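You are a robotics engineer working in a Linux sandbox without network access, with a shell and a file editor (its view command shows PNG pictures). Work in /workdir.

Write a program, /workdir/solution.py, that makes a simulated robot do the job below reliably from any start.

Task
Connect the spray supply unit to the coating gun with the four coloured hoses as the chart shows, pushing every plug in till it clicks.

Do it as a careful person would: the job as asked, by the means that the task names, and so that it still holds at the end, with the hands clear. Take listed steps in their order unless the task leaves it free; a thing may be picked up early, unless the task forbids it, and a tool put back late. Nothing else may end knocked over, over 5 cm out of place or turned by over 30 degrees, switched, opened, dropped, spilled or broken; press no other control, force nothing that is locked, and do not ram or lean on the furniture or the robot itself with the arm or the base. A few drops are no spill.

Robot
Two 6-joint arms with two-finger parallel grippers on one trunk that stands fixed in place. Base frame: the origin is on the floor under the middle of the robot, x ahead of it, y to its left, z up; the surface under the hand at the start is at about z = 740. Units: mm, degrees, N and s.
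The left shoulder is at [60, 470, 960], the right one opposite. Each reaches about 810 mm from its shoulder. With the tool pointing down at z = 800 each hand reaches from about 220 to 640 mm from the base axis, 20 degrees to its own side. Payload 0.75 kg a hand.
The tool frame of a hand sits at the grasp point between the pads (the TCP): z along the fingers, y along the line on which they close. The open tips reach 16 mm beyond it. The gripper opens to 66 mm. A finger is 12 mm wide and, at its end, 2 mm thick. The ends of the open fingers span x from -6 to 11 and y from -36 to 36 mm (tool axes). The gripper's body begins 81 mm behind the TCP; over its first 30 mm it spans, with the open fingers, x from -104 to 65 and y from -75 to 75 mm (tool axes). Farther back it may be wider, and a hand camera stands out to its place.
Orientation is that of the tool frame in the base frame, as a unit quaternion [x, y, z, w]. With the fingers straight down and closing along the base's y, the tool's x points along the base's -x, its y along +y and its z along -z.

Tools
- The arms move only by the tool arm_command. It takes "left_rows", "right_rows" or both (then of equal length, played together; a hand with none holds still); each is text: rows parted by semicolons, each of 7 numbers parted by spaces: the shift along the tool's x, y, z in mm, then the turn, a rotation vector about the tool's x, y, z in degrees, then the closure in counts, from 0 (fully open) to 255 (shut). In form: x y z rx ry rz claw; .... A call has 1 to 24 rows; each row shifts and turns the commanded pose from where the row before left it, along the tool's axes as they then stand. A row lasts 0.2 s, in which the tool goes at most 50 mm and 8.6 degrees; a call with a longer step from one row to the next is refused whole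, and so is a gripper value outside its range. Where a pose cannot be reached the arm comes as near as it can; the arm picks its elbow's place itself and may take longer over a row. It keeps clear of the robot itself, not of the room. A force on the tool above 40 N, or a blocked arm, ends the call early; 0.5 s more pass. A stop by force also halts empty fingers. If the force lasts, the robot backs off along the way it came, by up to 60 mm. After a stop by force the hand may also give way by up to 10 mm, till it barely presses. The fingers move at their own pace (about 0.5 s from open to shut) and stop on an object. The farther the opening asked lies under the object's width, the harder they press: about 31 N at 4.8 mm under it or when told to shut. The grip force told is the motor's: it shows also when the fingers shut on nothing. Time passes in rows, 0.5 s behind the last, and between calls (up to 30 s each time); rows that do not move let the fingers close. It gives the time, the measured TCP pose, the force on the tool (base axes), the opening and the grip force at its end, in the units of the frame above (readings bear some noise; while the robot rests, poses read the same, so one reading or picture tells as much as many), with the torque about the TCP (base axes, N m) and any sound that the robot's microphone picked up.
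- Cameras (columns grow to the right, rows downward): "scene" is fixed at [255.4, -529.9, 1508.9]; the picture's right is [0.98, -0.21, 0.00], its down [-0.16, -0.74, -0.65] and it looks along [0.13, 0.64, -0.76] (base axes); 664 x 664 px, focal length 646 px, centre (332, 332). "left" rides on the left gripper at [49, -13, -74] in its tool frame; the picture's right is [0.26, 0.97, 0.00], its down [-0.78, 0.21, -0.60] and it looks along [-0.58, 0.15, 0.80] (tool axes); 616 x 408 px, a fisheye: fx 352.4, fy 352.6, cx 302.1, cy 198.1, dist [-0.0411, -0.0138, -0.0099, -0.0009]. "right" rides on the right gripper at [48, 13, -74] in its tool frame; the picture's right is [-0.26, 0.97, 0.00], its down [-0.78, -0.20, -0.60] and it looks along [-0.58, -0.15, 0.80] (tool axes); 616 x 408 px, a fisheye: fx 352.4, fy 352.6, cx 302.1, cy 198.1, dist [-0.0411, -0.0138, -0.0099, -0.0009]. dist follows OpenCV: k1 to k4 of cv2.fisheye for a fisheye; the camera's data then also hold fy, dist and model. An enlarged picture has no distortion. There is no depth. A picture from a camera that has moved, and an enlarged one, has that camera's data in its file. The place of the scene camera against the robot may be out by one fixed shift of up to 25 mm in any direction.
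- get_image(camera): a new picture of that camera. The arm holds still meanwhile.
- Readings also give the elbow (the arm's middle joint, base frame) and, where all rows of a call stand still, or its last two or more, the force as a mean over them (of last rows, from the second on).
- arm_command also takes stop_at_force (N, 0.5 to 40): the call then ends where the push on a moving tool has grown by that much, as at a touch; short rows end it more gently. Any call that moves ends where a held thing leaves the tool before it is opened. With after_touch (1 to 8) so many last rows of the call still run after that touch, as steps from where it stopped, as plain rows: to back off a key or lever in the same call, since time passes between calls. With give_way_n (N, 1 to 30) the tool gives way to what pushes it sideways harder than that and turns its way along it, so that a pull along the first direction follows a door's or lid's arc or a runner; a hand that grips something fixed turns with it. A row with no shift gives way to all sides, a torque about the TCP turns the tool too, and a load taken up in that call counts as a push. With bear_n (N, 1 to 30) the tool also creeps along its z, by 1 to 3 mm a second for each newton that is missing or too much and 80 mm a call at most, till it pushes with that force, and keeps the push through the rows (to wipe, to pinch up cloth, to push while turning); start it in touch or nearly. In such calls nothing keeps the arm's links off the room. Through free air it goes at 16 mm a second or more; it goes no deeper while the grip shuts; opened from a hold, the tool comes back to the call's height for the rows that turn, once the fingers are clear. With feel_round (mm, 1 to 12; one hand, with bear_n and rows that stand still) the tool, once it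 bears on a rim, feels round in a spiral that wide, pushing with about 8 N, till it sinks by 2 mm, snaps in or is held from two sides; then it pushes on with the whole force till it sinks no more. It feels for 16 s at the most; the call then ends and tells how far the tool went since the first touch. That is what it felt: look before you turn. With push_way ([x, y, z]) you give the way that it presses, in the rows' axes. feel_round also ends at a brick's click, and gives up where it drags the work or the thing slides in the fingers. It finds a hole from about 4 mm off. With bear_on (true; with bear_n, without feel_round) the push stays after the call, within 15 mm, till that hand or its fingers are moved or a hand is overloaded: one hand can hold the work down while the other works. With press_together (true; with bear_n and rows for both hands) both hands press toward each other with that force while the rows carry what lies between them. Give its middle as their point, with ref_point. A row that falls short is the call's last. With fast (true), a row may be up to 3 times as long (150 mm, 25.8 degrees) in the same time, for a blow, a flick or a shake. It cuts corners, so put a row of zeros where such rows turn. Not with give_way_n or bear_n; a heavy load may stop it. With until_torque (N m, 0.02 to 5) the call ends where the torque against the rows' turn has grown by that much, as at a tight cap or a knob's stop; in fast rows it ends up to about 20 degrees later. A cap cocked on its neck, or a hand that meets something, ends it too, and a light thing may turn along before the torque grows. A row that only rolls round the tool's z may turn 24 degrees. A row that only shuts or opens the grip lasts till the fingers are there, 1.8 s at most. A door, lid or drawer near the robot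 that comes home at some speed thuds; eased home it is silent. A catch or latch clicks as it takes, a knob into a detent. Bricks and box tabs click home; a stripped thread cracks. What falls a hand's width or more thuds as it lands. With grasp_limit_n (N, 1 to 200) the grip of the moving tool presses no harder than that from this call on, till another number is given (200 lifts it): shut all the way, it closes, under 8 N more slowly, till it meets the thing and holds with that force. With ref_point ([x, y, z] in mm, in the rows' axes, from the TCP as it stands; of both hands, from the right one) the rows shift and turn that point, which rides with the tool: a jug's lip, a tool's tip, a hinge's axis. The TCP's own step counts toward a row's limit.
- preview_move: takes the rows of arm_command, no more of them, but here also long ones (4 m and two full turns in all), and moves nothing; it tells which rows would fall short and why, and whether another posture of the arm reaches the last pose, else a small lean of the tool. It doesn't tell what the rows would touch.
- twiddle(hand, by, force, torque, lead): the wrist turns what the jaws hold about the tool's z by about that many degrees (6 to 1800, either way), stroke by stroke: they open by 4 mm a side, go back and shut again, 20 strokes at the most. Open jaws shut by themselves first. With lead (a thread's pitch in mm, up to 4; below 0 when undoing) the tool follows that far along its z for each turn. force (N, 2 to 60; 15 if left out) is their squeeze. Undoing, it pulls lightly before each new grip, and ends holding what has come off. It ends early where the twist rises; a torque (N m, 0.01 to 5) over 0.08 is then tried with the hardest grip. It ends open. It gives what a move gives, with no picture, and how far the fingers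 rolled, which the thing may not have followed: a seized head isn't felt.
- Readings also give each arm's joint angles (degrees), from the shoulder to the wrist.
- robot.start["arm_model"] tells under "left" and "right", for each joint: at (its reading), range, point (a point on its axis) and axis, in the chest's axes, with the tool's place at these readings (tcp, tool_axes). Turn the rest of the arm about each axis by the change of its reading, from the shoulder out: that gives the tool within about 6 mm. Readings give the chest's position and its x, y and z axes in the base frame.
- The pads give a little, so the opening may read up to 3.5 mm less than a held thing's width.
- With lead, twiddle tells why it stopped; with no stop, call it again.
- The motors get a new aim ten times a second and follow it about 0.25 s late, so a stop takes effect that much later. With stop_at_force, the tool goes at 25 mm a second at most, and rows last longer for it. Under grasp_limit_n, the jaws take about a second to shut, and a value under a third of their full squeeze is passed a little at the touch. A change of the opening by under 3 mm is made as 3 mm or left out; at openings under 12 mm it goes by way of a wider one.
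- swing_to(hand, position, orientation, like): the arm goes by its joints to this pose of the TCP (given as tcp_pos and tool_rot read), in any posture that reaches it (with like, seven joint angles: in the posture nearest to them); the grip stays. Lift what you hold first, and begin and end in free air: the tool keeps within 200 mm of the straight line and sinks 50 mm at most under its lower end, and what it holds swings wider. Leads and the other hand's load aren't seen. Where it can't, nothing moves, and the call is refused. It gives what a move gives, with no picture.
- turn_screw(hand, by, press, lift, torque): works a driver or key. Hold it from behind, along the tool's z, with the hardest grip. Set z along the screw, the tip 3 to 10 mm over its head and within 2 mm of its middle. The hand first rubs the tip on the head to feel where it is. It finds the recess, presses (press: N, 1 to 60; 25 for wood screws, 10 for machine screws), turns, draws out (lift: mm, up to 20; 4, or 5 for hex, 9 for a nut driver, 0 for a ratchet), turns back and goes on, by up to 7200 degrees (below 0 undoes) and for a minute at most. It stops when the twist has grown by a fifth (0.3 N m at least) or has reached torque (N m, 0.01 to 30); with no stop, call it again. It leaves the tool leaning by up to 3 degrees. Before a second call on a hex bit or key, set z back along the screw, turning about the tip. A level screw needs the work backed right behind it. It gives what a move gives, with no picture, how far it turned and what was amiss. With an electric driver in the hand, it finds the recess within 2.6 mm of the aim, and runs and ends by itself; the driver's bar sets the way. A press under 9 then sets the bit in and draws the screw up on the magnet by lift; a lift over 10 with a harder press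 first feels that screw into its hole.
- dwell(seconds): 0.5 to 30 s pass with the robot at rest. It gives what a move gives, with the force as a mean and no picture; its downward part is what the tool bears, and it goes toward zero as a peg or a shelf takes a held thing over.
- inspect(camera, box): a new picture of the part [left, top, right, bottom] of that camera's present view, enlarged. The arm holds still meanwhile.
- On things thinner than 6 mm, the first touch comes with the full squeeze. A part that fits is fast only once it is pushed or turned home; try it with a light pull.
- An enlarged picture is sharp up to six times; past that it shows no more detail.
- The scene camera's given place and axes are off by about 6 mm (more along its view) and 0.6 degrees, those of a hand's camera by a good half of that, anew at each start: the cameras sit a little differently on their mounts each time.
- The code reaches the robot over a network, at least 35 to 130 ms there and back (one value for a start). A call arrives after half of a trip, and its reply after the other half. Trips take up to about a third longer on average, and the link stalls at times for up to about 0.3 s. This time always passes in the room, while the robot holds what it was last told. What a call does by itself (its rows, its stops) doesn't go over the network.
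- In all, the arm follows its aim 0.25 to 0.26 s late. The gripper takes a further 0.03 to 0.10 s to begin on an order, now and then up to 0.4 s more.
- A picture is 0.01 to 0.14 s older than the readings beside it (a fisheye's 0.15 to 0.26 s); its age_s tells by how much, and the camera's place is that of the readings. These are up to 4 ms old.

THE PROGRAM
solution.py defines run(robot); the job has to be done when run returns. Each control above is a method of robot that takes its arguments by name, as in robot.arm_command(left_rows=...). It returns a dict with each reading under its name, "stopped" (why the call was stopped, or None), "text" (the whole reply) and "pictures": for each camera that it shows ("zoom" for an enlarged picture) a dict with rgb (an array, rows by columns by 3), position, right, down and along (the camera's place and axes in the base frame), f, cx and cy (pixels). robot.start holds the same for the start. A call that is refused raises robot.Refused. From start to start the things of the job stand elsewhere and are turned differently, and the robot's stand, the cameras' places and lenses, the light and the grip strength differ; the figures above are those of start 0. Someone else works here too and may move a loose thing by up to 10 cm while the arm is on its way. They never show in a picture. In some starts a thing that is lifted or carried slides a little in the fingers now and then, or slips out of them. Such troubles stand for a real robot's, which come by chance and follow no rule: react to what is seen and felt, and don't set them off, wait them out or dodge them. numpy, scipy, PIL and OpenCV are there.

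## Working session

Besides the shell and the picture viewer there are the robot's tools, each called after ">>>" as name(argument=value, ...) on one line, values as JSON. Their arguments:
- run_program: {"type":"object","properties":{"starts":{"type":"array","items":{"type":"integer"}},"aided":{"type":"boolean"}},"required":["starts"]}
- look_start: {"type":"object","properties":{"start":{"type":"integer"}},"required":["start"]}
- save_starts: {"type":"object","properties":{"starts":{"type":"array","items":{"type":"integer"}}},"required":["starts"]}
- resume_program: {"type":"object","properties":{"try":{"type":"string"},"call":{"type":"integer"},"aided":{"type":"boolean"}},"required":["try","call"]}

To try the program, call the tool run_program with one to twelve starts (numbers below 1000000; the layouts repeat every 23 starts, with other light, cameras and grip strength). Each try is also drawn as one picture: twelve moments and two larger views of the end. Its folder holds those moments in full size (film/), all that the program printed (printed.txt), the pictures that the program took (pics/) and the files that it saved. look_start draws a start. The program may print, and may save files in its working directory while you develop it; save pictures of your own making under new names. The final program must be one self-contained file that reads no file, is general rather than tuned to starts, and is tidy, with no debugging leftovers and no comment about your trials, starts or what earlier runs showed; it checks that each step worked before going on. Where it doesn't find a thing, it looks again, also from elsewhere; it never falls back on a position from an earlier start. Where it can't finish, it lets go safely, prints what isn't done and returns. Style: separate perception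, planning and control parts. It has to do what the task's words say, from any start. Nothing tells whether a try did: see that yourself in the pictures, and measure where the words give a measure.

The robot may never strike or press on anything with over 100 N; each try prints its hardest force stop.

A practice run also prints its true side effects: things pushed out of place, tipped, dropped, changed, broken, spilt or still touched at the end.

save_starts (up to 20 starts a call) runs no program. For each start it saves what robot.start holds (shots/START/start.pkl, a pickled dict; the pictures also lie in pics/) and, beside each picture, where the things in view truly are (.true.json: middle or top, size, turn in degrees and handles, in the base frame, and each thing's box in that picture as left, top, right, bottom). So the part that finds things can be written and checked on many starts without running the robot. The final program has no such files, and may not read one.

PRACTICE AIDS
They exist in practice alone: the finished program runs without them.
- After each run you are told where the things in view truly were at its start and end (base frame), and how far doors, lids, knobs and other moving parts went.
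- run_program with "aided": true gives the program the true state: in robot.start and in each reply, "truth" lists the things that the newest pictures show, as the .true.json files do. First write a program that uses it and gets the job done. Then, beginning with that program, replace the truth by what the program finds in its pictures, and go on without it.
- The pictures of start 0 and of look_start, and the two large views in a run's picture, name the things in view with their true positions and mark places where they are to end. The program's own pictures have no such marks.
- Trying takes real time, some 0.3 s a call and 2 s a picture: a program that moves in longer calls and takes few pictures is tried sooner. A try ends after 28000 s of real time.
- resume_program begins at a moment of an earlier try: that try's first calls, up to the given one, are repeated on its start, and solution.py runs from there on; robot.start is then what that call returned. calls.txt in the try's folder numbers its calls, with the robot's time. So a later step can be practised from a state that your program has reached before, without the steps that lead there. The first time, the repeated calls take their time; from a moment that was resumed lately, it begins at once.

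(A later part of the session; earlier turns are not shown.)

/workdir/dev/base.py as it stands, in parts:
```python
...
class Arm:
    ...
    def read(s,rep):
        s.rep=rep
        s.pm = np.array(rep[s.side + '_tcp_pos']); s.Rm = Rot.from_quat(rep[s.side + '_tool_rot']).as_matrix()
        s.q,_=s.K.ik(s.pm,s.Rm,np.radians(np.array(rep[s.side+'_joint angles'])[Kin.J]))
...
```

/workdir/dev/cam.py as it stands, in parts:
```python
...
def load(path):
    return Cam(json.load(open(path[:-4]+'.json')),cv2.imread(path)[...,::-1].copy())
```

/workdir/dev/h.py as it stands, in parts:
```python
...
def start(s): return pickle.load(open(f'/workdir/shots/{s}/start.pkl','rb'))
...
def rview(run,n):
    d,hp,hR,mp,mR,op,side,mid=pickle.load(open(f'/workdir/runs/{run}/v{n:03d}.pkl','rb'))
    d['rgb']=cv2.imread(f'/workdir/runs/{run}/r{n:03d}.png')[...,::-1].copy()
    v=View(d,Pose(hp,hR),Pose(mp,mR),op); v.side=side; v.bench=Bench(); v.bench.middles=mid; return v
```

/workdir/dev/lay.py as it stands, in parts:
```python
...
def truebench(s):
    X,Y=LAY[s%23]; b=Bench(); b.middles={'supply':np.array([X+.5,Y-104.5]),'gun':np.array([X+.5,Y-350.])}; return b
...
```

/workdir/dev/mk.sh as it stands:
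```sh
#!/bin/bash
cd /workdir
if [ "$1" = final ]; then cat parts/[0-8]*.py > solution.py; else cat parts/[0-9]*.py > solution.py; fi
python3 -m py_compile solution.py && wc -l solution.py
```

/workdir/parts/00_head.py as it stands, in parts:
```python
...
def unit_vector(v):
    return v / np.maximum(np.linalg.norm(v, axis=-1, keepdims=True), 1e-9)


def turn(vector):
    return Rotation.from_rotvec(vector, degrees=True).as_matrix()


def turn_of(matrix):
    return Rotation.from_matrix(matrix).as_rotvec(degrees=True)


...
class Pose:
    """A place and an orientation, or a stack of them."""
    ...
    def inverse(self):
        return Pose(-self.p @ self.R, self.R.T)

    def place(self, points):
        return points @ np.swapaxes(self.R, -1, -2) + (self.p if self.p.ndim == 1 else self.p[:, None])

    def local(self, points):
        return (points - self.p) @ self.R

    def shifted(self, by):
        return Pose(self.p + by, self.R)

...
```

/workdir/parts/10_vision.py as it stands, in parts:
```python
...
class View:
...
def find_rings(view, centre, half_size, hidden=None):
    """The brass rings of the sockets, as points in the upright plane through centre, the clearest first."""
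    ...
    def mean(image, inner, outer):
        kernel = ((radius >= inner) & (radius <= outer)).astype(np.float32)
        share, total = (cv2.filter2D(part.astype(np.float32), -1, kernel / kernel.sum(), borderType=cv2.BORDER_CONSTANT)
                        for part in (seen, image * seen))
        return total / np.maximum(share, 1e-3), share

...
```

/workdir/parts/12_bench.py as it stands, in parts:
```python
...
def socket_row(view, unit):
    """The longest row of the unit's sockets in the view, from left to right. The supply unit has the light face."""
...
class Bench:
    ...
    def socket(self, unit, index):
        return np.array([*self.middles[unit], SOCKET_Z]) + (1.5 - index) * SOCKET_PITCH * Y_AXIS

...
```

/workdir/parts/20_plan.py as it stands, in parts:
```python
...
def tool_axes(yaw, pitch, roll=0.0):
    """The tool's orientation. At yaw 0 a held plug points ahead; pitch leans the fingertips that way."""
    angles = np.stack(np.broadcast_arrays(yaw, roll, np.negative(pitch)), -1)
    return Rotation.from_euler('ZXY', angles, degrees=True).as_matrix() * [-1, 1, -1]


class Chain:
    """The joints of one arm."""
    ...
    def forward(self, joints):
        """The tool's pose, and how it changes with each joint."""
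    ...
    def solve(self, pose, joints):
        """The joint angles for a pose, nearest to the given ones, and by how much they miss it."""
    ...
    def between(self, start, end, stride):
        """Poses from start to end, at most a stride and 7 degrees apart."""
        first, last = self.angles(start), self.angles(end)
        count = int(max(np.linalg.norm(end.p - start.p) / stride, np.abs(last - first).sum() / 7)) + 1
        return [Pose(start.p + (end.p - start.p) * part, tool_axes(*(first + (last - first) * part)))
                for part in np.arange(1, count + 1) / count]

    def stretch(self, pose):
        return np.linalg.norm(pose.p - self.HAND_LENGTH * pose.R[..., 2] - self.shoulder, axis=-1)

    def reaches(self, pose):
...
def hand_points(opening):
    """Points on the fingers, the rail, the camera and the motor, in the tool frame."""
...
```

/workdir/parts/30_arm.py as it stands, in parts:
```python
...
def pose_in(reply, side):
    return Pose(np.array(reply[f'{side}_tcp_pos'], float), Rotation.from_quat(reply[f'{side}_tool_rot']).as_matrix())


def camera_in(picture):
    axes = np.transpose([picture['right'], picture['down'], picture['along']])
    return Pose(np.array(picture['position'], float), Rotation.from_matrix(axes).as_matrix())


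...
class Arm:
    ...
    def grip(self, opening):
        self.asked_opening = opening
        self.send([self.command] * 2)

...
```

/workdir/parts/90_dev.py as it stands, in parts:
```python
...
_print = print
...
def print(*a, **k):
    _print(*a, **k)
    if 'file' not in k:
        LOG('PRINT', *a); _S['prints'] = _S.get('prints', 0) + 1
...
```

```bash
cd /workdir; cat > dev/pushes.py <<'E'
import sys,re,glob
from lay import *
def nums(s): return np.array(re.findall(r'-?\d+\.?\d*',s),float)
for d in sys.argv[1:]:
    s=int(d.split('start')[1]); b=truebench(s); L=open(d+'/log.txt').read().split('\n'); fit=None
    for i,l in enumerate(L):
        if 'fit_plug' in l and 'TRUE' in l: fit=l
        if 'CONNECT' in l: name=l.split('CONNECT')[1].split(); col=name[0]; idx=int(name[4])-1; unit=name[7]
        if 'PUSH' in l and fit:
            est=nums(fit.split(col)[1].split('head')[0]); tr=nums(fit.split('TRUE')[1])[:5]; so=nums(l.split('socket')[1])[:3]; grip=nums(l.split('grip')[1])
            off=est-tr[:3]; serr=so-off-b.socket(unit,idx)
            hd=nums(fit.split('head')[1])[:2]
            seq=[];out='-';op=''
            for m in L[i+1:]:
                if ' push ' in m:
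                    v=nums(m.split('push')[1].split('dq')[0]); F=nums(m.split('F [')[1].split(']')[0])
                    seq.append((v[0],b.socket(unit,idx)[0]-13-(v[1]+v[4]-grip[0]-off[0]),F))
                    if 'snap' in m: out='SNAP';break
                    if 'stopped' in m: out='STOP';break
                elif 'open' in m and not seq: op=m.split('open')[1]
                elif seq and 'heard' not in m and 'stopped' not in m: break
            print(s,col[0],unit[0],idx,l.split()[1],'op'+op,'grip',grip[[0,2,4]],'yawerr %.0f tilterr %.0f'%((tr[3]-hd[0]+90)%180-90,tr[4]-90-hd[1]),'socketerr',serr.round(1),out,' '.join('%d:%.1f/%.0f'%(f,x,-F[0]) for f,x,F in seq[-3:]))
E
python3 dev/pushes.py runs/015*
```

```text
1 b s 0 #61 op 16.0 grip [-11.   10.1  29.4] yawerr -3 tilterr 1 socketerr [-3.9  0.6 -0.3] SNAP 22:4.7/25 26:3.3/24 30:0.0/19
1 r s 2 #109 op 16.0 grip [-3.3 10.9 21.4] yawerr -2 tilterr 1 socketerr [-4.1 -0.7  0.5] SNAP 22:4.0/32 26:3.5/26 30:-0.4/28
13 b s 0 #29 op 13.9 grip [-8.2 12.5 22.2] yawerr -1 tilterr 1 socketerr [-2.5  0.2  0.1] SNAP 22:4.6/25 26:4.2/32 30:0.2/24
13 w s 3 #61 op 15.8 grip [-5.3 11.5 21.5] yawerr -1 tilterr 1 socketerr [-1.9  0.2 -0.8] SNAP 26:4.4/31 30:4.0/32 34:0.3/25
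13 y s 1 #87 op 15.1 grip [-5.8 12.2 26.5] yawerr -1 tilterr -2 socketerr [-1.8  0.1  0.1] STOP 26:4.2/30 30:3.9/34 34:3.7/0
13 y s 1 #98 op 13.9 grip [-5.7 13.4 22.6] yawerr 1 tilterr 1 socketerr [-2.8  0.   0.1] SNAP 22:5.1/24 26:3.8/30 30:0.1/26
13 r s 2 #126 op 15.9 grip [-3.4 13.3 22.1] yawerr -1 tilterr 1 socketerr [-1.8  0.  -0.8] SNAP 22:4.8/26 26:3.6/18 30:0.4/24
13 b g 2 #157 op 15.8 grip [-5.1 12.5 22.5] yawerr -1 tilterr -1 socketerr [-1.9 -0.2  0.4] STOP 22:4.9/29 26:4.5/29 30:4.5/0
13 b g 2 #190 op 15.3 grip [-4.8 13.9 19.9] yawerr 0 tilterr -1 socketerr [-1.4 -0.2  1.2] STOP 17:6.4/20 22:4.6/31 26:4.1/1
13 b g 2 #201 op 13.8 grip [-3.1 15.  14.1] yawerr -1 tilterr -0 socketerr [-1.3  0.2  0.3] STOP 11:7.7/22 17:5.6/28 22:4.2/2
13 b g 2 #209 op 13.8 grip [-3.  15.  14.1] yawerr -0 tilterr -0 socketerr [-1.3 -0.2  0.7] STOP 17:6.2/28 22:4.3/24 26:3.9/-0
14 b s 0 #51 op 15.0 grip [-9.2 10.3 25.8] yawerr 6 tilterr 5 socketerr [ 1.6 -3.1 -4.1] - 26:6.5/26 30:6.4/30 34:6.2/31
14 b s 0 #61 op 14.0 grip [-6.2 11.3 17.4] yawerr 12 tilterr 5 socketerr [ 2.6 -2.5 -5.2] STOP 26:3.4/32 30:3.3/35 34:4.0/1
14 b s 0 #72 op 14.0 grip [-5.6 11.1 15.9] yawerr 8 tilterr 4 socketerr [ 0.9 -2.7 -3.3] STOP 22:7.5/27 26:7.4/37 30:4.9/-4
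16 b s 0 #31 op 13.8 grip [-11.2  13.2  17.1] yawerr -1 tilterr 1 socketerr [-2.1  0.4 -0.3] SNAP 17:5.4/22 22:4.2/31 26:0.4/25
16 w s 3 #73 op 15.9 grip [-5.5 10.9 28.6] yawerr -2 tilterr 1 socketerr [-1.7  0.9 -1.2] - 26:4.4/25 30:4.0/30 34:3.7/33
16 w s 3 #83 op 15.9 grip [-4.8 10.9 26.1] yawerr -2 tilterr 1 socketerr [-1.5  1.  -1.1] SNAP 26:3.8/24 30:3.3/22 34:0.9/23
16 r s 2 #108 op 14.0 grip [-6.8 10.7 30.2] yawerr -2 tilterr 1 socketerr [-1.8  0.5 -1.3] SNAP 17:4.4/24 22:3.5/26 26:0.7/22
2 r s 2 #32 op 13.9 grip [-12.   15.7  22.3] yawerr 3 tilterr 2 socketerr [-2.7 -2.7 -0.4] - 26:4.3/25 30:3.8/25 34:3.5/35
2 r s 2 #43 op 13.9 grip [-11.8  15.6  22.9] yawerr 3 tilterr 2 socketerr [-0.3 -2.3 -1.5] - 26:3.7/30 30:3.3/30 34:3.2/34
2 r s 2 #53 op 13.9 grip [-11.1  15.6  21.3] yawerr 5 tilterr 2 socketerr [-0.2 -2.4 -2.1] - 26:8.1/26 30:7.8/25 34:7.7/27
2 r s 2 #86 op 15.6 grip [-8.9 12.7 17.7] yawerr 3 tilterr 2 socketerr [-1.7 -1.9 -0.5] - 26:3.1/26 30:2.8/32 34:2.4/35
2 r s 2 #96 op 15.5 grip [-8.4 12.7 17.4] yawerr 3 tilterr 2 socketerr [-0.4 -2.2 -2. ] - 26:4.1/25 30:3.9/28 34:3.7/32
2 r s 2 #107 op 13.8 grip [-5.7 14.  11. ] yawerr 7 tilterr 2 socketerr [ 0.3 -2.3 -2.3] STOP 22:3.5/31 26:3.2/30 30:3.0/-5
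2 b s 0 #140 op 13.9 grip [-11.1  13.9  24.2] yawerr 3 tilterr 2 socketerr [ 1.1 -2.3 -2.2] - 26:4.0/30 30:3.6/26 34:3.5/34
2 b s 0 #153 op 13.8 grip [-9.7 13.7 20.5] yawerr 6 tilterr 2 socketerr [ 1.4 -2.1 -2.3] - 26:3.8/30 30:3.5/37 34:3.3/36
2 b s 0 #166 op 13.8 grip [-7.5 13.4 14.4] yawerr 8 tilterr 2 socketerr [ 0.6 -1.2 -1.6] - 26:5.5/21 30:3.4/29 34:2.9/34
2 b s 0 #201 op 13.9 grip [-11.3   8.   29.8] yawerr 3 tilterr 2 socketerr [ 0.2 -2.1 -1.7] - 26:4.1/27 30:3.6/28 34:3.4/29
20 r s 2 #30 op 14.1 grip [-8.  11.2 17.1] yawerr 1 tilterr -2 socketerr [-0.3 -2.1  1. ] STOP 22:5.3/28 26:4.9/33 30:4.5/-3
20 r s 2 #42 op 13.8 grip [-8.  11.2 17.2] yawerr 2 tilterr -2 socketerr [-0.8 -1.9  1.6] STOP 22:5.0/21 26:4.3/30 30:4.2/-3
20 r s 2 #53 op 13.8 grip [-7.8 11.3 17. ] yawerr 2 tilterr -2 socketerr [ 0.8 -2.5  0.2] STOP 22:5.6/27 26:5.2/29 30:5.0/0
20 r s 2 #83 op 13.8 grip [-7.6 14.6 22. ] yawerr 4 tilterr -2 socketerr [ 1.  -2.2  0.8] STOP 17:6.0/23 22:5.3/22 26:4.9/-0
20 r s 2 #92 op 13.8 grip [-7.5 14.6 21.6] yawerr 4 tilterr -3 socketerr [ 1.  -1.4 -0.4] STOP 22:4.9/22 26:4.7/32 30:4.6/-1
20 r s 2 #103 op 13.8 grip [-7.1 14.5 20.4] yawerr 3 tilterr -2 socketerr [ 2.1 -2.3 -0.3] STOP 17:4.2/30 22:3.8/32 26:3.7/1
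20 b s 0 #132 op 13.8 grip [-13.6  15.6  18.4] yawerr 2 tilterr -2 socketerr [ 4.6 -1.4 -2.4] - 26:8.1/27 30:7.8/27 34:6.6/22
20 b s 0 #144 op 13.8 grip [-10.3  16.8  14.6] yawerr 5 tilterr -1 socketerr [ 4.6 -1.4 -2.1] STOP 22:6.3/29 26:4.9/28 30:4.5/3
20 b s 0 #153 op 13.8 grip [-6.5 16.5  5.4] yawerr 8 tilterr -1 socketerr [ 2.4 -2.3 -1.4] - 26:8.9/23 30:8.1/29 34:6.5/35
21 r s 2 #31 op 13.8 grip [-6.6 12.7  9.3] yawerr -1 tilterr 1 socketerr [-1.8  0.3  0.2] STOP 17:5.2/27 22:4.0/35 26:3.6/-1
21 r s 2 #39 op 13.8 grip [-6.6 12.7  9.9] yawerr -1 tilterr 1 socketerr [-2.9  0.   0.9] STOP 17:4.4/29 22:3.1/35 26:1.3/-9
21 r s 2 #50 op 13.8 grip [-7.3 12.9 13. ] yawerr -3 tilterr 1 socketerr [-2.1  0.1  0.3] SNAP 22:4.7/27 26:4.3/33 30:1.1/-5
21 y s 1 #75 op 15.8 grip [-1.4 12.2 17.2] yawerr -2 tilterr 1 socketerr [-1.6  1.1 -0.2] STOP 17:4.8/20 22:3.7/22 26:3.4/3
21 y s 1 #86 op 15.8 grip [-1.7 12.3 18.7] yawerr -2 tilterr 1 socketerr [-3.4 -0.3  0.9] SNAP 17:4.6/29 22:3.5/36 26:1.1/-10
21 w s 3 #127 op 15.9 grip [-3.8 12.2 28.8] yawerr -2 tilterr 1 socketerr [-2.5  1.   0.7] - 26:4.3/27 30:3.9/26 34:3.0/28
21 w s 3 #137 op 15.8 grip [-4.3 12.2 30.8] yawerr -2 tilterr 1 socketerr [-3.5  1.1  0.4] - 26:4.3/29 30:4.1/28 34:3.5/28
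21 w s 3 #147 op 15.8 grip [-4.7 12.2 33.4] yawerr -2 tilterr 0 socketerr [-3.4  0.2 -0.3] - 26:4.9/25 30:3.7/27 34:3.5/30
21 w s 3 #179 op 15.8 grip [-4.2 12.  28.8] yawerr -2 tilterr 1 socketerr [-3.3  0.8  0. ] STOP 17:5.3/24 22:4.1/31 26:2.1/-7
21 w s 3 #187 op 15.8 grip [-4.8 12.  31.6] yawerr -2 tilterr 1 socketerr [-2.9  0.2 -0.3] SNAP 26:3.2/33 30:3.2/30 34:-0.5/27
21 b s 0 #212 op 13.8 grip [-5.3 10.9 29.5] yawerr 5 tilterr 0 socketerr [-3.2  0.8  0.5] SNAP 22:6.0/19 26:4.1/24 30:0.0/25
5 b s 0 #27 op 16.0 grip [-2.5 12.3 27.3] yawerr -3 tilterr -1 socketerr [-2.8  1.2  1.2] SNAP 26:4.9/31 30:4.6/34 34:1.3/30
5 w s 3 #74 op 16.0 grip [-0.6 12.2 12.7] yawerr -3 tilterr -1 socketerr [-0.5  1.4  0.6] SNAP 22:4.6/26 26:3.4/32 30:0.4/30
5 r s 2 #117 op 16.0 grip [-0.7 10.9 19. ] yawerr -2 tilterr -1 socketerr [-2.9  2.   1.4] - 26:4.0/27 30:3.6/30 34:2.2/30
6 r s 2 #56 op 15.8 grip [-5.   9.8 17.3] yawerr 5 tilterr -7 socketerr [ 3.3 -3.6  0.8] STOP 22:5.6/30 26:5.5/28 30:5.4/3
6 r s 2 #91 op 13.9 grip [-8.4 11.7 20.7] yawerr 2 tilterr -4 socketerr [ 6.6 -3.1 -0.1] STOP 22:4.9/32 26:4.7/25 30:4.4/3
6 r s 2 #103 op 13.9 grip [-6.3 11.3 13.5] yawerr 7 tilterr -4 socketerr [ 5.1 -1.1 -1.4] STOP 11:5.6/28 17:4.9/32 22:4.4/3
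7 b s 0 #32 op 15.9 grip [-1.9 12.4 26.5] yawerr -7 tilterr -1 socketerr [-7.3  4.2  2. ] - 26:8.6/30 30:8.3/37 34:7.6/27
7 b s 0 #44 op 15.9 grip [ 1.2 12.2 20. ] yawerr -8 tilterr -1 socketerr [-8.1  4.5  3.1] STOP 26:9.9/31 30:9.7/33 34:8.9/1
7 b s 0 #55 op 13.8 grip [ 4.7 14.8 12.5] yawerr -11 tilterr -1 socketerr [-3.7  4.8  1.9] - 26:8.6/33 30:8.3/35 34:8.1/35
7 b s 0 #92 op 15.9 grip [ 1.8 13.  23.1] yawerr -7 tilterr -3 socketerr [-5.8  3.5  2.9] - 26:5.5/30 30:5.3/30 34:4.8/33
7 b s 0 #102 op 15.9 grip [ 1.5 13.  25.5] yawerr -6 tilterr -2 socketerr [-6.   4.8  2.5] STOP 26:4.9/30 30:4.5/37 34:4.5/0
7 b s 0 #114 op 15.9 grip [ 1.5 12.9 26.9] yawerr -6 tilterr -3 socketerr [-5.3  4.2  2.6] - 26:8.0/29 30:7.5/29 34:7.4/35
7 w s 3 #162 op 15.9 grip [-0.8 14.2 25.3] yawerr -7 tilterr 0 socketerr [-7.9  3.9  2.4] - 26:8.1/22 30:7.9/32 34:7.7/31
7 w s 3 #175 op 13.8 grip [ 4.2 15.8 11.2] yawerr -14 tilterr 0 socketerr [-8.3  3.3  3.3] STOP 17:9.9/28 22:9.8/30 26:10.2/-4
7 w s 3 #185 op 13.8 grip [ 5.5 15.3  8.6] yawerr -5 tilterr -2 socketerr [-3.2  4.   1.2] STOP 26:8.7/31 30:8.0/34 34:8.5/-4
7 w s 3 #219 op 15.1 grip [-1.  12.8 25.4] yawerr -7 tilterr -0 socketerr [-6.8  3.7  2.2] STOP 22:8.1/26 26:7.8/29 30:8.2/-3
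7 w s 3 #229 op 13.8 grip [ 0.5 14.  22.2] yawerr -9 tilterr 0 socketerr [-7.4  3.9  1.8] STOP 22:9.7/26 26:9.7/33 30:10.0/-2
7 w s 3 #240 op 13.8 grip [ 0.5 13.9 21.8] yawerr -7 tilterr 1 socketerr [-8.6  4.1  3.3] STOP 22:8.5/23 26:8.4/27 30:9.0/-1
```

```bash
cd /workdir; cat > dev/calib.py <<'E'
import sys,re,glob
from lay import *
def nums(s): return np.array(re.findall(r'-?\d+\.?\d*',s),float)
def observations(run):
    s=int(run.split('start')[1]); b=truebench(s); st=pickle.load(open(f'/workdir/runs/{run}/start.pkl','rb'))
    ch={k:Chain(st,k) for k in ('left','right')}; gm={k:pose_in(st,k).inverse()@camera_in(st['pictures'][k]) for k in ch}
    socks=np.array([b.socket(u,i) for u in b.middles for i in range(4)])
    V={};obs=[]
    def view(n):
        if n not in V:
            v=rview(run,n); v.read=camera_in(v.picture)@gm[v.side].inverse(); c=ch[v.side]; q=c.rest
            for w in c.between(c.tool,v.read,1e3)[::-3][::-1]: q,miss=c.solve(w,q)
            v.q=q; v.n=n; V[n]=v
        return V[n]
    for l in open(f'/workdir/runs/{run}/log.txt'):
        m=re.search(r'(fit_plug|found|fit_ring) v(\d+)',l)
        if not m or m[2]=='0': continue
        v=view(int(m[2])); rest=l[m.end():]; p=nums(rest)[:3]
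        if m[1]=='fit_ring':
            if nums(rest)[-1]<0.6: continue
            t=socks[np.linalg.norm(socks-p,axis=1).argmin()]; obs.append((v,'ring',v.camera.local(p),t,None,None))
        elif 'TRUE' in l:
            tr=nums(l.split('TRUE')[1]); 
            if np.linalg.norm(tr[:3]-p)>25: continue
            if m[1]=='found': obs.append((v,'found',v.camera.local(p),tr[:3],None,None))
            elif nums(l.split('sup')[1])[0]>0.55:
                h,t=nums(l.split('head')[1])[:2]; ax=lambda h,t: np.array([np.cos(np.radians(t))*np.cos(np.radians(h)),np.cos(np.radians(t))*np.sin(np.radians(h)),np.sin(np.radians(t))])
                th=h+(tr[3]-h+90)%180-90; 
                obs.append((v,'plug',v.camera.local(p),tr[:3],ax(h,t)@v.camera.R,ax(th,tr[4]-90)))
    for f in sorted(glob.glob(f'/workdir/runs/{run}/v0[01]*.pkl'))[:4]:
        v=view(int(f[-7:-4])); u='supply' if v.side=='left' else 'gun'
        if u not in v.bench.middles: r=socket_row(v,u)
        else: r=find_rings(v,v.bench.socket(u,1.5),(100,35))[:4]
        if len(r)==4:
            for i,p in enumerate(r[np.argsort(-r[:,1])]): obs.append((v,'row',v.camera.local(p),b.socket(u,i),None,None))
    return ch,obs
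def fit(ch,obs,side,model,show=False):
    obs=[o for o in obs if o[0].side==side]; c=ch[side]; vs={o[0].n:o[0] for o in obs}
    def hands(x):
        H={}
        for n,v in vs.items():
            if model=='A': H[n]=Pose(v.read.p+x[:3],turn(x[3:6])@v.read.R)
            else:
                q=v.q+x[:6]
                if model=='C':
                    t,sl=c.forward(v.q); g=sl[2]/500; q=q+np.r_[0,x[12],x[13],x[14],x[14],0]*(g-np.r_[0,-.8,-.6,0,0,0]*0)
                H[n]=c.forward(q)[0]
            H[n]=H[n]@v.mount@Pose(x[6:9],turn(x[9:12]))
        return H
    def res(x,raw=False):
        H=hands(x); out=[];R=[]
        for v,k,pc,t,a,ta in obs:
            d=H[v.n].local(t)-pc; u=unit_vector(pc); al=d@u; lat=d-al*u; rng=np.linalg.norm(pc)
            sg=0.5+rng/400 if k!='found' else 1+rng/200
            out+=[*lat/sg, al/(0.5+rng/60) if k in('plug','ring') else 0]
            da=np.degrees(np.cross(H[v.n].R@a,ta)) if a is not None else np.zeros(3)
            out+=[*da/1.5]; R.append((v.n,k,np.linalg.norm(lat),al,da))
        if raw: return R
        return np.r_[out,x[:6]/6,x[6:9]/1.5,x[9:12]/.4,x[12:]/2]
    r=least_squares(res,np.zeros(15),loss='soft_l1'); R=res(r.x,True)
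    print(side,model,'cost %.0f n %d'%(r.cost,len(obs)),r.x[:6].round(1),'mount',r.x[6:12].round(1),r.x[12:].round(1) if model=='C' else '',{k:round(float(np.sqrt(np.mean([x[2]**2 for x in R if x[1]==k]))),1) for k in {x[1] for x in R}})
    if show:
        for x in R: print('   ',x[0],x[1],'%.1f %.1f'%(x[2],x[3]),x[4].round(1))
    return r.x
if __name__=='__main__':
  for run in sys.argv[1:]:
    ch,obs=observations(run); print(run)
    for m in 'ABC': fit(ch,obs,'left',m)
E
cd dev; time python3 calib.py 015_start2 015_start7 015_start13 015_start6 015_start14 015_start16 015_start20
```

```text
015_start2
left A cost 64 n 59 [ 0.4  2.7  5.8  0.3 -0.1  0.5] mount [ 1.2 -4.1  6.7 -0.2 -1.1  1.4]  {'plug': 0.7, 'found': 2.6, 'row': 2.2, 'ring': 0.9}
left B cost 36 n 59 [-0.3  0.3 -0.6 -0.   1.2 -2.1] mount [-0.8 -0.8  2.1 -0.4 -0.   0. ]  {'plug': 0.5, 'found': 1.0, 'row': 0.7, 'ring': 0.5}
left C cost 36 n 59 [-0.3  0.5 -0.8  0.   1.2 -2.1] mount [-0.7 -0.4  1.8 -0.4 -0.   0. ] [ 0.1 -0.2  0.6] {'plug': 0.4, 'found': 1.1, 'row': 0.7, 'ring': 0.5}
015_start7
left A cost 178 n 71 [ -1.7  -4.7  -5.1   1.9  -3.8 -11.4] mount [-15.2   3.2   0.6  -0.5   5.8  -2.4]  {'plug': 1.7, 'found': 3.5, 'row': 3.8, 'ring': 1.8}
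left B cost 79 n 71 [ 1.6 -0.   0.  -3.8 -1.  -1.1] mount [ 1.1 -1.9  3.  -0.6 -0.  -0.1]  {'plug': 0.7, 'found': 1.8, 'row': 1.1, 'ring': 0.8}
left C cost 78 n 71 [ 1.5 -0.2  0.2 -3.8 -1.  -1.2] mount [ 1.1 -2.1  2.5 -0.5  0.  -0.1] [-0.2  0.3  0.6] {'plug': 0.7, 'found': 1.7, 'row': 1.0, 'ring': 0.9}
015_start13
left A cost 34 n 48 [ 0.5  1.2  1.  -0.  -0.6  1.6] mount [-2.3 -0.8  2.7  0.2  0.8 -0.6]  {'plug': 0.7, 'found': 1.3, 'row': 1.1, 'ring': 0.4}
left B cost 30 n 48 [-0.1  0.2 -0.3 -0.   0.3  2.7] mount [-0.7 -0.3  1.6 -0.2 -0.   0. ]  {'plug': 0.6, 'found': 0.8, 'row': 0.9, 'ring': 0.5}
left C cost 29 n 48 [-0.1 -0.3 -0.1  0.   0.3  2.7] mount [-0.9 -0.8  1.8 -0.1  0.   0.1] [-0.4  0.3 -0.1] {'plug': 0.6, 'found': 0.8, 'row': 0.8, 'ring': 0.5}
015_start6
left A cost 71 n 26 [ -5.5  -1.5 -12.2  -7.5   1.2   4.5] mount [ 1.6  6.1 -4.6 -0.3 -0.4  0.2]  {'plug': 1.0, 'found': 5.4, 'row': 5.0, 'ring': 1.2}
left B cost 27 n 26 [-1.  -0.9  1.7  4.3 -2.7  0.5] mount [ 0.5 -0.7 -0.  -0.4 -0.4 -0.3]  {'plug': 0.7, 'found': 2.1, 'row': 1.4, 'ring': 0.5}
left C cost 24 n 26 [-1.1 -2.3  2.2  4.4 -2.8  0.6] mount [ 0.1 -1.2  0.4  0.  -0.1 -0.1] [-1.4  0.9 -0.2] {'plug': 0.6, 'found': 2.0, 'row': 0.9, 'ring': 0.7}
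015_start14
left A cost 79 n 35 [ 0.6  7.4  8.7 -2.7  1.7  7. ] mount [ 3.6 -4.5  7.6  0.2 -1.2  0.3]  {'plug': 1.8, 'found': 3.8, 'row': 3.0, 'ring': 2.1}
left B cost 29 n 35 [-1.2 -0.1 -0.4  2.4  1.4  2.9] mount [-1.7 -0.8  3.6  0.   0.2  0.2]  {'plug': 0.5, 'found': 1.1, 'row': 0.5, 'ring': 0.3}
left C cost 29 n 35 [-1.2 -0.3 -0.2  2.4  1.4  2.9] mount [-1.7 -0.8  3.7  0.1  0.2  0.2] [-0.1  0.4 -0.5] {'plug': 0.5, 'found': 1.1, 'row': 0.5, 'ring': 0.3}
015_start16
left A cost 48 n 58 [ 0.3  1.4  1.9  0.3 -0.3 -0.1] mount [-4.3 -1.5  3.3  0.1  1.7 -1.2]  {'plug': 1.0, 'found': 1.3, 'row': 0.8, 'ring': 1.0}
left B cost 32 n 58 [-0.1  0.1 -0.1 -0.3  0.4  2.3] mount [-1.7 -0.4  2.  -0.   0.1  0.2]  {'plug': 0.6, 'found': 0.7, 'row': 0.6, 'ring': 0.9}
left C cost 32 n 58 [-0.  -0.2 -0.1 -0.3  0.3  2.3] mount [-1.7 -0.5  2.4 -0.   0.1  0.2] [-0.2 -0.  -0.2] {'plug': 0.6, 'found': 0.7, 'row': 0.6, 'ring': 0.9}
015_start20
left A cost 83 n 53 [-4.2 -1.1 -6.3 -4.1  0.8  2.9] mount [-0.2  3.2 -1.6 -0.4 -0.4  0.5]  {'plug': 1.8, 'found': 2.1, 'row': 2.9, 'ring': 0.9}
left B cost 52 n 53 [-0.6 -0.7  1.2  3.  -1.9  0.2] mount [-0.3 -1.5  0.8 -0.8 -0.2 -0.1]  {'plug': 0.9, 'found': 1.3, 'row': 1.9, 'ring': 0.5}
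left C cost 50 n 53 [-0.6 -1.4  1.8  2.9 -1.7  0.2] mount [-0.4 -1.9  0.9 -0.7 -0.2 -0.1] [-0.7  1.3 -0.8] {'plug': 0.8, 'found': 1.4, 'row': 1.6, 'ring': 0.6}
real	0m57.526s
user	0m55.863s
sys	0m0.882s
```

```bash
cd /workdir; awk '/CONNECT yellow/{f=1} f' runs/015_start16/log.txt | head -24 | cut -c1-220; echo; awk '/CONNECT blue/{f=1} f' runs/015_start6/log.txt | head -16 | cut -c1-220
```

```text
172.9 #118 CONNECT yellow hose to socket 2 of the supply unit 1
172.9 #118   plan left Grasp(skew=0, pitch=22, roll=0, along=-3, opening=28) cost 0.0 True 0
177.2 #119   l move [247.7 371.3 843.1] [90. 22.  0.] err [2.5 0.3 2.6] [-0.2 -0.8  0.3] F [ 8.1 -8.5 -7.1] open 66.0
177.2 #120   found v120 yellow [246.5 444.8 748.5] head 89 match 0.94 TRUE [254.0, 444.0, 747.0] yaw 86.0 tilt 90 ERR [-7.5  0.8  1.5]
177.2 #120   fit_plug v120 yellow [246.8 442.7 750.8] head 87.7 tilt 6.5 moved [ 0.3 -2.2  2.3] inhand [-31.5   3.5 114.8] pitch 15.4 sup 0.72 match 0.95 TRUE [254.0, 444.0, 747.0] yaw 86.0 tilt 90 ERR [-7.2 -1.3  3.8]
177.2 #120   plan left Grasp(skew=0, pitch=30, roll=0, along=-3, opening=28) cost 0.1 True 0
179.8 #121   l grip 28 27.8
181.4 #122   l move [245.9 420.  792.6] [87.7 30.   0. ] err [-0.1  1.8 -0.5] [-0.2 -0.1  0.2] F [ 2.6 -4.2  5.6] open 27.8
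181.4 #123   fit_plug v123 yellow [249.  441.1 750. ] head 87.9 tilt 1.0 moved [ 2.2 -1.6 -0.8] inhand [ 3.1 -3.1 46.2] pitch 28.9 sup 0.87 match 0.89 TRUE [254.0, 444.0, 747.0] yaw 86.0 tilt 90 ERR [-5.  -2.9  3. ]
182.8 #124   l move [248.5 427.5 776.2] [87.9 30.   0. ] err [-1.  -2.5  8.6] [-0.1  0.1 -0.5] F [ 3.2 -5.1  6.4] open 27.8
183.8 #125   l move [248.5 427.5 776.2] [87.9 30.   0. ] err [-1.9 -1.3  7.1] [ 0.1  0.5 -0.3] F [-2.9 -0.2  6.6] open 27.8
184.5 #126   l move [248.5 427.5 776.2] [87.9 30.   0. ] err [-1.9 -1.3  7. ] [ 0.1  0.5 -0.3] F [-2.7  0.3  6.7] open 27.8
185.5 #127   l move [248.5 427.5 776.2] [87.9 30.   0. ] err [-1.8 -1.3  7. ] [ 0.1  0.5 -0.3] F [-2.3 -0.2  7. ] open 27.8
186.5 #128   l move [248.8 436.5 760.6] [87.9 30.   0. ] err [ -2.1 -10.3  22.5] [ 0.1  0.5 -0.3] F [-3.2  0.4  6.2] open 27.8
187.2 #129   l move [248.8 436.5 760.6] [87.9 30.   0. ] err [ -2.1 -10.3  22.4] [ 0.1  0.5 -0.3] F [-2.5 -0.2  6.3] open 27.8
188.0 #130   l move [248.8 436.5 760.6] [87.9 30.   0. ] err [ -2.  -10.3  22.4] [ 0.1  0.5 -0.3] F [-3.6  0.   5.7] open 27.8
188.7 #131   l move [248.8 436.5 760.6] [87.9 30.   0. ] err [ -2.  -10.3  22.4] [ 0.1  0.5 -0.3] F [-2.5 -0.7  5.5] open 27.8
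190.1 #132   l grip 0 0.0
191.9 #133   l grip 28 28.1
193.2 #134   l move [245.8 390.5 843.2] [87.9 30.   0. ] err [ 3.7 -3.2  4.2] [-0.2 -1.5  0.8] F [  0.    3.6 -11.7] open 28.1
193.2 #134 PRINT yellow hose to socket 2 of the supply unit: the fingers are 0 mm apart, so they do not hold the plug
193.2 #134 CONNECT yellow hose to socket 2 of the supply unit 2
198.2 #135   l move [265.2 366.5 966.9] [  0. -18.   0.] err [ 0.2  3.1 -3.7] [1.3 0.3 0.5] F [-10.9   5.7  -5.6] open 66.0
198.2 #136   found v136 yellow [248.  445.1 748.5] head 88 match 0.95 TRUE [254.0, 444.0, 747.0] yaw 86.0 tilt 90 ERR [-6.   1.1  1.5]

 30.6 #13 CONNECT blue hose to socket 1 of the supply unit 1
 30.6 #13   plan left Grasp(skew=-20, pitch=30, roll=-10, along=-3, opening=28) cost 7.4 True 0
 37.3 #14   l move [368.2 199.6 832.8] [ 71.7  30.  -10. ] err [-0.8  0.7 -0.3] [ 0.6 -0.3 -0.2] F [-3.7  4.2  3.7] open 66.0
 37.3 #15   found v15 blue [415.5 269.8 748.4] head 90 match 0.85 TRUE [393.0, 297.0, 747.0] yaw 94.0 tilt 90 ERR [ 22.5 -27.2   1.4]
 37.3 #15   fit_plug v15 blue [416.8 271.3 745.2] head 88.9 tilt -4.3 moved [ 1.3  1.5 -3.2] inhand [-24.9  -9.1 119.9] pitch 30.2 sup 0.57 match 0.88 TRUE [393.0, 297.0, 747.0] yaw 94.0 tilt 90 ERR [ 23.8 -25.7  -1.8]
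 37.3 #15   plan left Grasp(skew=-10, pitch=15, roll=-18, along=-3, opening=28) cost 9.8 True 301
 39.9 #16   l grip 28 28.1
 42.1 #17   l move [400.7 262.5 790.5] [ 78.9  15.  -18. ] err [ 1.1 -4.1 -0. ] [-0.1 -0.4 -0.5] F [-8.   6.5  5.4] open 28.1
 42.1 #18   fit_plug v18 blue [409.6 281.1 743.8] head 87.8 tilt -9.5 moved [-7.3  9.7 -1.5] inhand [-10.7  11.7  50.1] pitch 20.7 sup 0.53 match 0.95 TRUE [393.0, 297.0, 747.0] yaw 94.0 tilt 90 ERR [ 16.6 -15.9  -3.2]
 44.1 #19   l move [399.4 276.  772.5] [ 77.8  15.  -18. ] err [ 0.3 -0.8  1. ] [-0.3 -0.2  0.1] F [ 1.5 -2.1  6.1] open 28.1
 45.4 #20   l move [405.1 279.1 757.5] [ 77.8  15.  -18. ] err [ 1.1 -1.7  1. ] [-0.2  0.2  0.1] F [-9.6  5.6  6.8] open 28.1
 46.4 #21   l move [405.1 279.1 757.5] [ 77.8  15.  -18. ] err [ 0.6 -1.6  0.6] [-0.2 -0.3  0. ] F [ 8.3 -7.7 -9.9] open 28.1
 47.8 #22   l grip 19.0 19.1
 48.9 #23   l move [405.7 279.4 756. ] [ 77.8  15.  -18. ] err [-1.7 -1.2 -0.5] [-0.6  0.3  0.1] F [-6.6  5.4  4.6] open 19.1
 50.3 #24   l grip 0 0.0
 51.8 #25   l grip 28 28.1
```

```bash
cd /workdir; cat > parts/95_exp.py <<'E'
def experiment(robot):
    st = pickle.load(open('/workdir/runs/015_start16/start.pkl', 'rb'))
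    print({k: v for k, v in st['arm_model']['left'].items()})
    ch = Chain(st, 'left')
    print(robot.start['text'][:900])
    r = robot.arm_command(left_rows='0 0 0 0 0 0 147')
    cur = pose_in(r, 'left')
    for p, yaw, pitch in (((248, 436, 760), 88, 30), ((248, 436, 760), 88, 22), ((248, 436, 760), 88, 15), ((248, 436, 760), 88, 0), ((228, 436, 760), 88, 15), ((270, 436, 760), 88, 30), ((248, 380, 760), 88, 30), ((248, 500, 760), 88, 30), ((200, 400, 760), 88, 15)):
        g = Pose(np.array(p, float), tool_axes(yaw, pitch)); s = cur.inverse() @ g
        q = ch.rest
        for w in ch.between(ch.tool, g, 1e3)[::-3][::-1]: q, miss = ch.solve(w, q)
        t = robot.preview_move(left_rows=' '.join('%.2f' % v for v in (*s.p, *turn_of(s.R))) + ' 147')
        _print(p, yaw, pitch, q, 'stretch %.0f' % ch.stretch(g), t['text'][:400], {k: v for k, v in t.items() if k != 'text'} if pitch == 30 and p[1] == 436 else '')
MAXPRINT = 100
E
dev/mk.sh
```

```text
1475 solution.py
```

>>> resume_program(try="015_start16", call=123)

```text
start 16: the program ran to its end; ended at 183 s after 10 calls; force stops 0; side effects: none; picture: runs/018_start16/film.png
truly, at the start (base frame, mm): blue spray hose middle [405.0, 76.0, 745.0]; blue hose plug middle [394.0, 332.0, 747.0], turned 2.0 degrees; blue hose plug middle [410.0, -180.0, 747.0], turned 179.0 degrees; yellow spray hose middle [246.0, 188.0, 744.0]; yellow hose plug middle [254.0, 444.0, 747.0], turned -2.0 degrees; yellow hose plug middle [237.0, -69.0, 747.0], turned 178.0 degrees; red spray hose middle [419.0, 208.0, 744.0]; red hose plug middle [451.0, 462.0, 747.0], turned -8.0 degrees; red hose plug middle [367.0, -41.0, 747.0], turned 164.0 degrees; white spray hose middle [332.0,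 225.0, 744.0]; white hose plug middle [366.0, 479.0, 747.0], turned -8.0 degrees; white hose plug middle [298.0, -30.0, 747.0], turned 172.0 degrees
truly, at the end (base frame, mm): blue spray hose middle [333.0, 201.0, 756.0]; blue hose plug middle [443.0, 363.0, 790.0], turned -88.0 degrees; blue hose plug middle [391.0, -28.0, 749.0], turned -145.0 degrees; yellow spray hose middle [239.0, 188.0, 744.0]; yellow hose plug middle [254.0, 444.0, 747.0], turned -4.0 degrees; yellow hose plug middle [237.0, -69.0, 747.0], turned 179.0 degrees; red spray hose middle [326.0, 127.0, 757.0]; red hose plug middle [443.0, 273.0, 789.0], turned -91.0 degrees; red hose plug middle [395.0, -92.0, 749.0], turned -142.0 degrees; white spray hose middle [293.0, 105.0, 754.0]; white hose plug middle [443.0, 227.0, 789.0], turned -92.0 degrees; white hose plug middle [305.0, -125.0, 749.0], turned -156.0 degrees; basket top plate middle [352.0, -400.0, 752.0], turned -90.0 degrees; basket frame middle [442.0, -570.0, 788.0], turned -90.0 degrees; glass basket tube middle [372.0, -723.0, 787.0], turned -90.0 degrees; brass basket nut middle [462.0, -430.0, 746.0], turned 90.0 degrees
s)", 'pictures': {}}
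(248, 436, 760) 88 22 [ 30.4  15.  149.6 -38.1  32.2 153.8] stretch 215 left hand would fall short: row 1 (row 1: the arm would meet the robot's body; short by 22.0 mm and 5.0 degrees; no clear posture reaches the last pose from here; it does with the tool turned by [-10.0, 10.0, 4.0] degrees about the base axes) 
(248, 436, 760) 88 15 [ 24.7  12.  151.7 -33.   25.9 143.7] stretch 205 left hand would fall short: row 1 (row 1: the arm would meet the robot's body; short by 18.0 mm and 7.0 degrees; no clear posture reaches the last pose from here; it does with the tool turned by [-10.0, 11.0, 3.0] degrees about the base axes) 
(248, 436, 760) 88 0 [ 10.3   8.9 154.5   0.2  16.6  98.1] stretch 191 left hand would fall short: row 1 (row 1: the arm would meet the robot's body; short by 7.0 mm and 7.0 degrees; no clear posture reaches the last pose from here; it does with the tool turned by [-10.0, 11.0, 0.0] degrees about the base axes) 
(228, 436, 760) 88 15 [ 27.3  10.6 155.3 -34.2  24.5 147.8] stretch 187 left hand would fall short: row 1 (row 1: the arm would meet the robot's body; short by 30.0 mm and 11.0 degrees; no clear posture reaches the last pose from here; it does with the tool turned by [1.0, 14.0, 4.0] degrees about the base axes) 
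(270, 436, 760) 88 30 [ 33.   20.4 143.  -40.9  40.8 157.9] stretch 248 every row is in reach {'stopped': None, 'every row is in reach': '', 'pictures': {}}
(248, 380, 760) 88 30 [ 45.8  21.8 139.1 -30.5  45.1 160.5] stretch 266 left hand would fall short: row 1 (row 1: the arm would meet the robot's body; short by 38.0 mm and 3.0 degrees; no clear posture reaches the last pose from here; it does with the tool turned by [-10.0, 10.0, 5.0] degrees about the base axes) 
(248, 500, 760) 88 30 [ 20.8  17.3 152.9 -57.1  34.3 163.3] stretch 199 left hand would fall short: row 1 (row 1: the arm would meet the robot's body; short by 60.0 mm and 3.0 degrees; no clear posture reaches the last pose from here; it does with the tool turned by [-10.0, 10.0, 5.0] degrees about the base axes) 
(200, 400, 760) 88 15 [ 41.4  10.4 155.8 -27.1  25.9 155.1] stretch 184 left hand would fall short: row 1 (row 1: the arm would meet the robot's body; short by 49.0 mm and 12.0 degrees; no clear posture reaches the last pose from here; it does with the tool turned by [1.0, 29.0, 8.0] degrees about the base axes) 
real 2 s from 14:22:22, sim 182 s, 10 calls {'arm_command': array([1. , 0.7]), 'preview_move': array([9. , 1.7])}
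```

```bash
cd /workdir; cat > parts/95_exp.py <<'E'
def experiment(robot):
    st = pickle.load(open('/workdir/runs/015_start16/start.pkl', 'rb'))
    ch = Chain(st, 'left')
    r = robot.arm_command(left_rows='0 0 -30 0 0 0 147; 0 0 -30 0 0 0 147; 0 0 -30 0 0 0 147')
    cur = pose_in(r, 'left'); rng = np.random.default_rng(0); out = []
    while len(out) < 1200:
        g = Pose(rng.uniform([150, -50, 755], [330, 650, 900]) - [0, 0, 0], tool_axes(rng.uniform(-120, 130), rng.uniform(-20, 38), rng.uniform(-20, 20)))
        if rng.random() < .5: g.p[2] = 760
        if not ch.reaches(g): continue
        last, rows = cur, []
        for w in ch.between(cur, g.shifted([40, 0, 100]), 1e3)[::-8][::-1] + [g]:
            s = last.inverse() @ w; last = w
            rows.append(' '.join('%.2f' % v for v in (*s.p, *turn_of(s.R))) + ' 147')
        t = robot.preview_move(left_rows=';'.join(rows))
        out.append((g.p, g.R, len(rows), t['text']))
    pickle.dump(out, open('scan.pkl', 'wb'))
MAXPRINT = 100
E
dev/mk.sh
```

```text
1478 solution.py
```

>>> resume_program(try="015_start16", call=123)

```text
start 16: the program ran to its end; ended at 242 s after 1201 calls; force stops 0; side effects: none; picture: runs/019_start16/film.png
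truly, at the start (base frame, mm): blue spray hose middle [405.0, 76.0, 745.0]; blue hose plug middle [394.0, 332.0, 747.0], turned 2.0 degrees; blue hose plug middle [410.0, -180.0, 747.0], turned 179.0 degrees; yellow spray hose middle [246.0, 188.0, 744.0]; yellow hose plug middle [254.0, 444.0, 747.0], turned -2.0 degrees; yellow hose plug middle [237.0, -69.0, 747.0], turned 178.0 degrees; red spray hose middle [419.0, 208.0, 744.0]; red hose plug middle [451.0, 462.0, 747.0], turned -8.0 degrees; red hose plug middle [367.0, -41.0, 747.0], turned 164.0 degrees; white spray hose middle [332.0, 225.0, 744.0]; white hose plug middle [366.0, 479.0, 747.0], turned -8.0 degrees; white hose plug middle [298.0, -30.0, 747.0], turned 172.0 degrees
truly, at the end (base frame, mm): blue spray hose middle [333.0, 201.0, 756.0]; blue hose plug middle [443.0, 363.0, 790.0], turned -88.0 degrees; blue hose plug middle [391.0, -28.0, 749.0], turned -145.0 degrees; yellow spray hose middle [239.0, 188.0, 744.0]; yellow hose plug middle [254.0, 444.0, 747.0], turned -4.0 degrees; yellow hose plug middle [237.0, -69.0, 747.0], turned 179.0 degrees; red spray hose middle [326.0, 127.0, 757.0]; red hose plug middle [443.0, 273.0, 789.0], turned -91.0 degrees; red hose plug middle [395.0, -92.0, 749.0], turned -142.0 degrees; white spray hose middle [293.0, 105.0, 754.0]; white hose plug middle [443.0, 227.0, 789.0], turned -92.0 degrees; white hose plug middle [305.0, -125.0, 749.0], turned -156.0 degrees; basket top plate middle [352.0, -400.0, 752.0], turned -90.0 degrees; basket frame middle [442.0, -570.0, 788.0], turned -90.0 degrees; glass basket tube middle [372.0, -723.0, 787.0], turned -90.0 degrees; brass basket nut middle [462.0, -430.0, 746.0], turned 90.0 degrees
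real 302 s from 14:42:04, sim 183 s, 1201 calls {'arm_command': array([1. , 0.9]), 'preview_move': array([1200. ,  287.2])}
```

```bash
cd /workdir/dev; cat > scan.py <<'E'
from lay import *
import collections
D=pickle.load(open('/workdir/runs/019_start16/scan.pkl','rb'))
print(collections.Counter(tuple(sorted(set(re.findall(r'row \d+: ([^;]*)',t)))) for *_,t in D))
bad=np.array([f'row {n}:' in t for _,_,n,t in D]); other=np.array(['row ' in t and 'every' not in t for *_,t in D])&~bad
H=Pose(np.array([d[0] for d in D]),np.array([d[1] for d in D])); print(bad.sum(),other.sum())
P=H.place(hand_points(28))
W=H.p-200*H.R[:,:,2]
im=np.full((760,1500,3),255,np.uint8)
for p,b,w in zip(P,bad,W):
    k=p[:,0].argmin(); q=p[k]
    c=(0,0,255) if b else (0,160,0)
    cv2.circle(im,(int((q[1]+150)*.85),int(350-q[0])*1),3,c,-1)
    cv2.circle(im,(int(800+q[0]*2),int((1100-q[2])*2)),3,c,-1)
# occupancy by good poses
for p in P[~bad]:
    for q in p[(p[:,0]<300)]: cv2.circle(im,(int((q[1]+150)*.85),int(740-q[0])),1,(int(np.clip(q[2]-760,0,255)),100,0),-1)
cv2.imwrite('/workdir/tmp/scan.png',im)
G=P[~bad].reshape(-1,3)
for z in range(740,1060,30):
    print(z,[int(G[(abs(G[:,2]-z-15)<15)&(abs(G[:,1]-y)<25),0].min(initial=999)) for y in range(-50,750,50)])
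E
python3 scan.py
```

```text
Counter({(): 776, ("the arm would meet the robot's body",): 388, ("the arm can't take that pose from this posture",): 28, ('joint 6 at its end (1 is at the shoulder)',): 6, ('joint 4 at its end (1 is at the shoulder)',): 1, ('joint 5 at its end (1 is at the shoulder)',): 1})
394 30
740 [191, 183, 186, 131, 128, 160, 190, 187, 187, 186, 148, 130, 126, 130, 131, 199]
770 [181, 176, 180, 119, 96, 87, 158, 178, 179, 178, 147, 126, 108, 117, 125, 115]
800 [154, 144, 148, 133, 76, 73, 132, 163, 169, 164, 165, 124, 87, 71, 89, 106]
830 [137, 133, 118, 96, 90, 110, 129, 140, 130, 128, 142, 116, 78, 66, 75, 107]
860 [140, 115, 103, 74, 95, 100, 91, 95, 107, 114, 144, 125, 89, 81, 97, 109]
890 [121, 92, 94, 93, 70, 71, 78, 56, 63, 103, 126, 129, 92, 74, 81, 100]
920 [78, 83, 77, 70, 53, 54, 61, 45, 51, 106, 114, 107, 81, 90, 65, 90]
950 [91, 89, 72, 75, 59, 62, 47, 70, 57, 97, 119, 108, 76, 66, 61, 100]
980 [69, 88, 74, 89, 40, 79, 34, 63, 81, 112, 122, 129, 86, 35, 47, 90]
1010 [119, 77, 112, 76, 22, 59, 25, 67, 94, 118, 127, 117, 75, 96, 76, 85]
1040 [82, 80, 113, 83, 112, 102, 65, 54, 133, 98, 123, 111, 104, 61, 76, 110]
```

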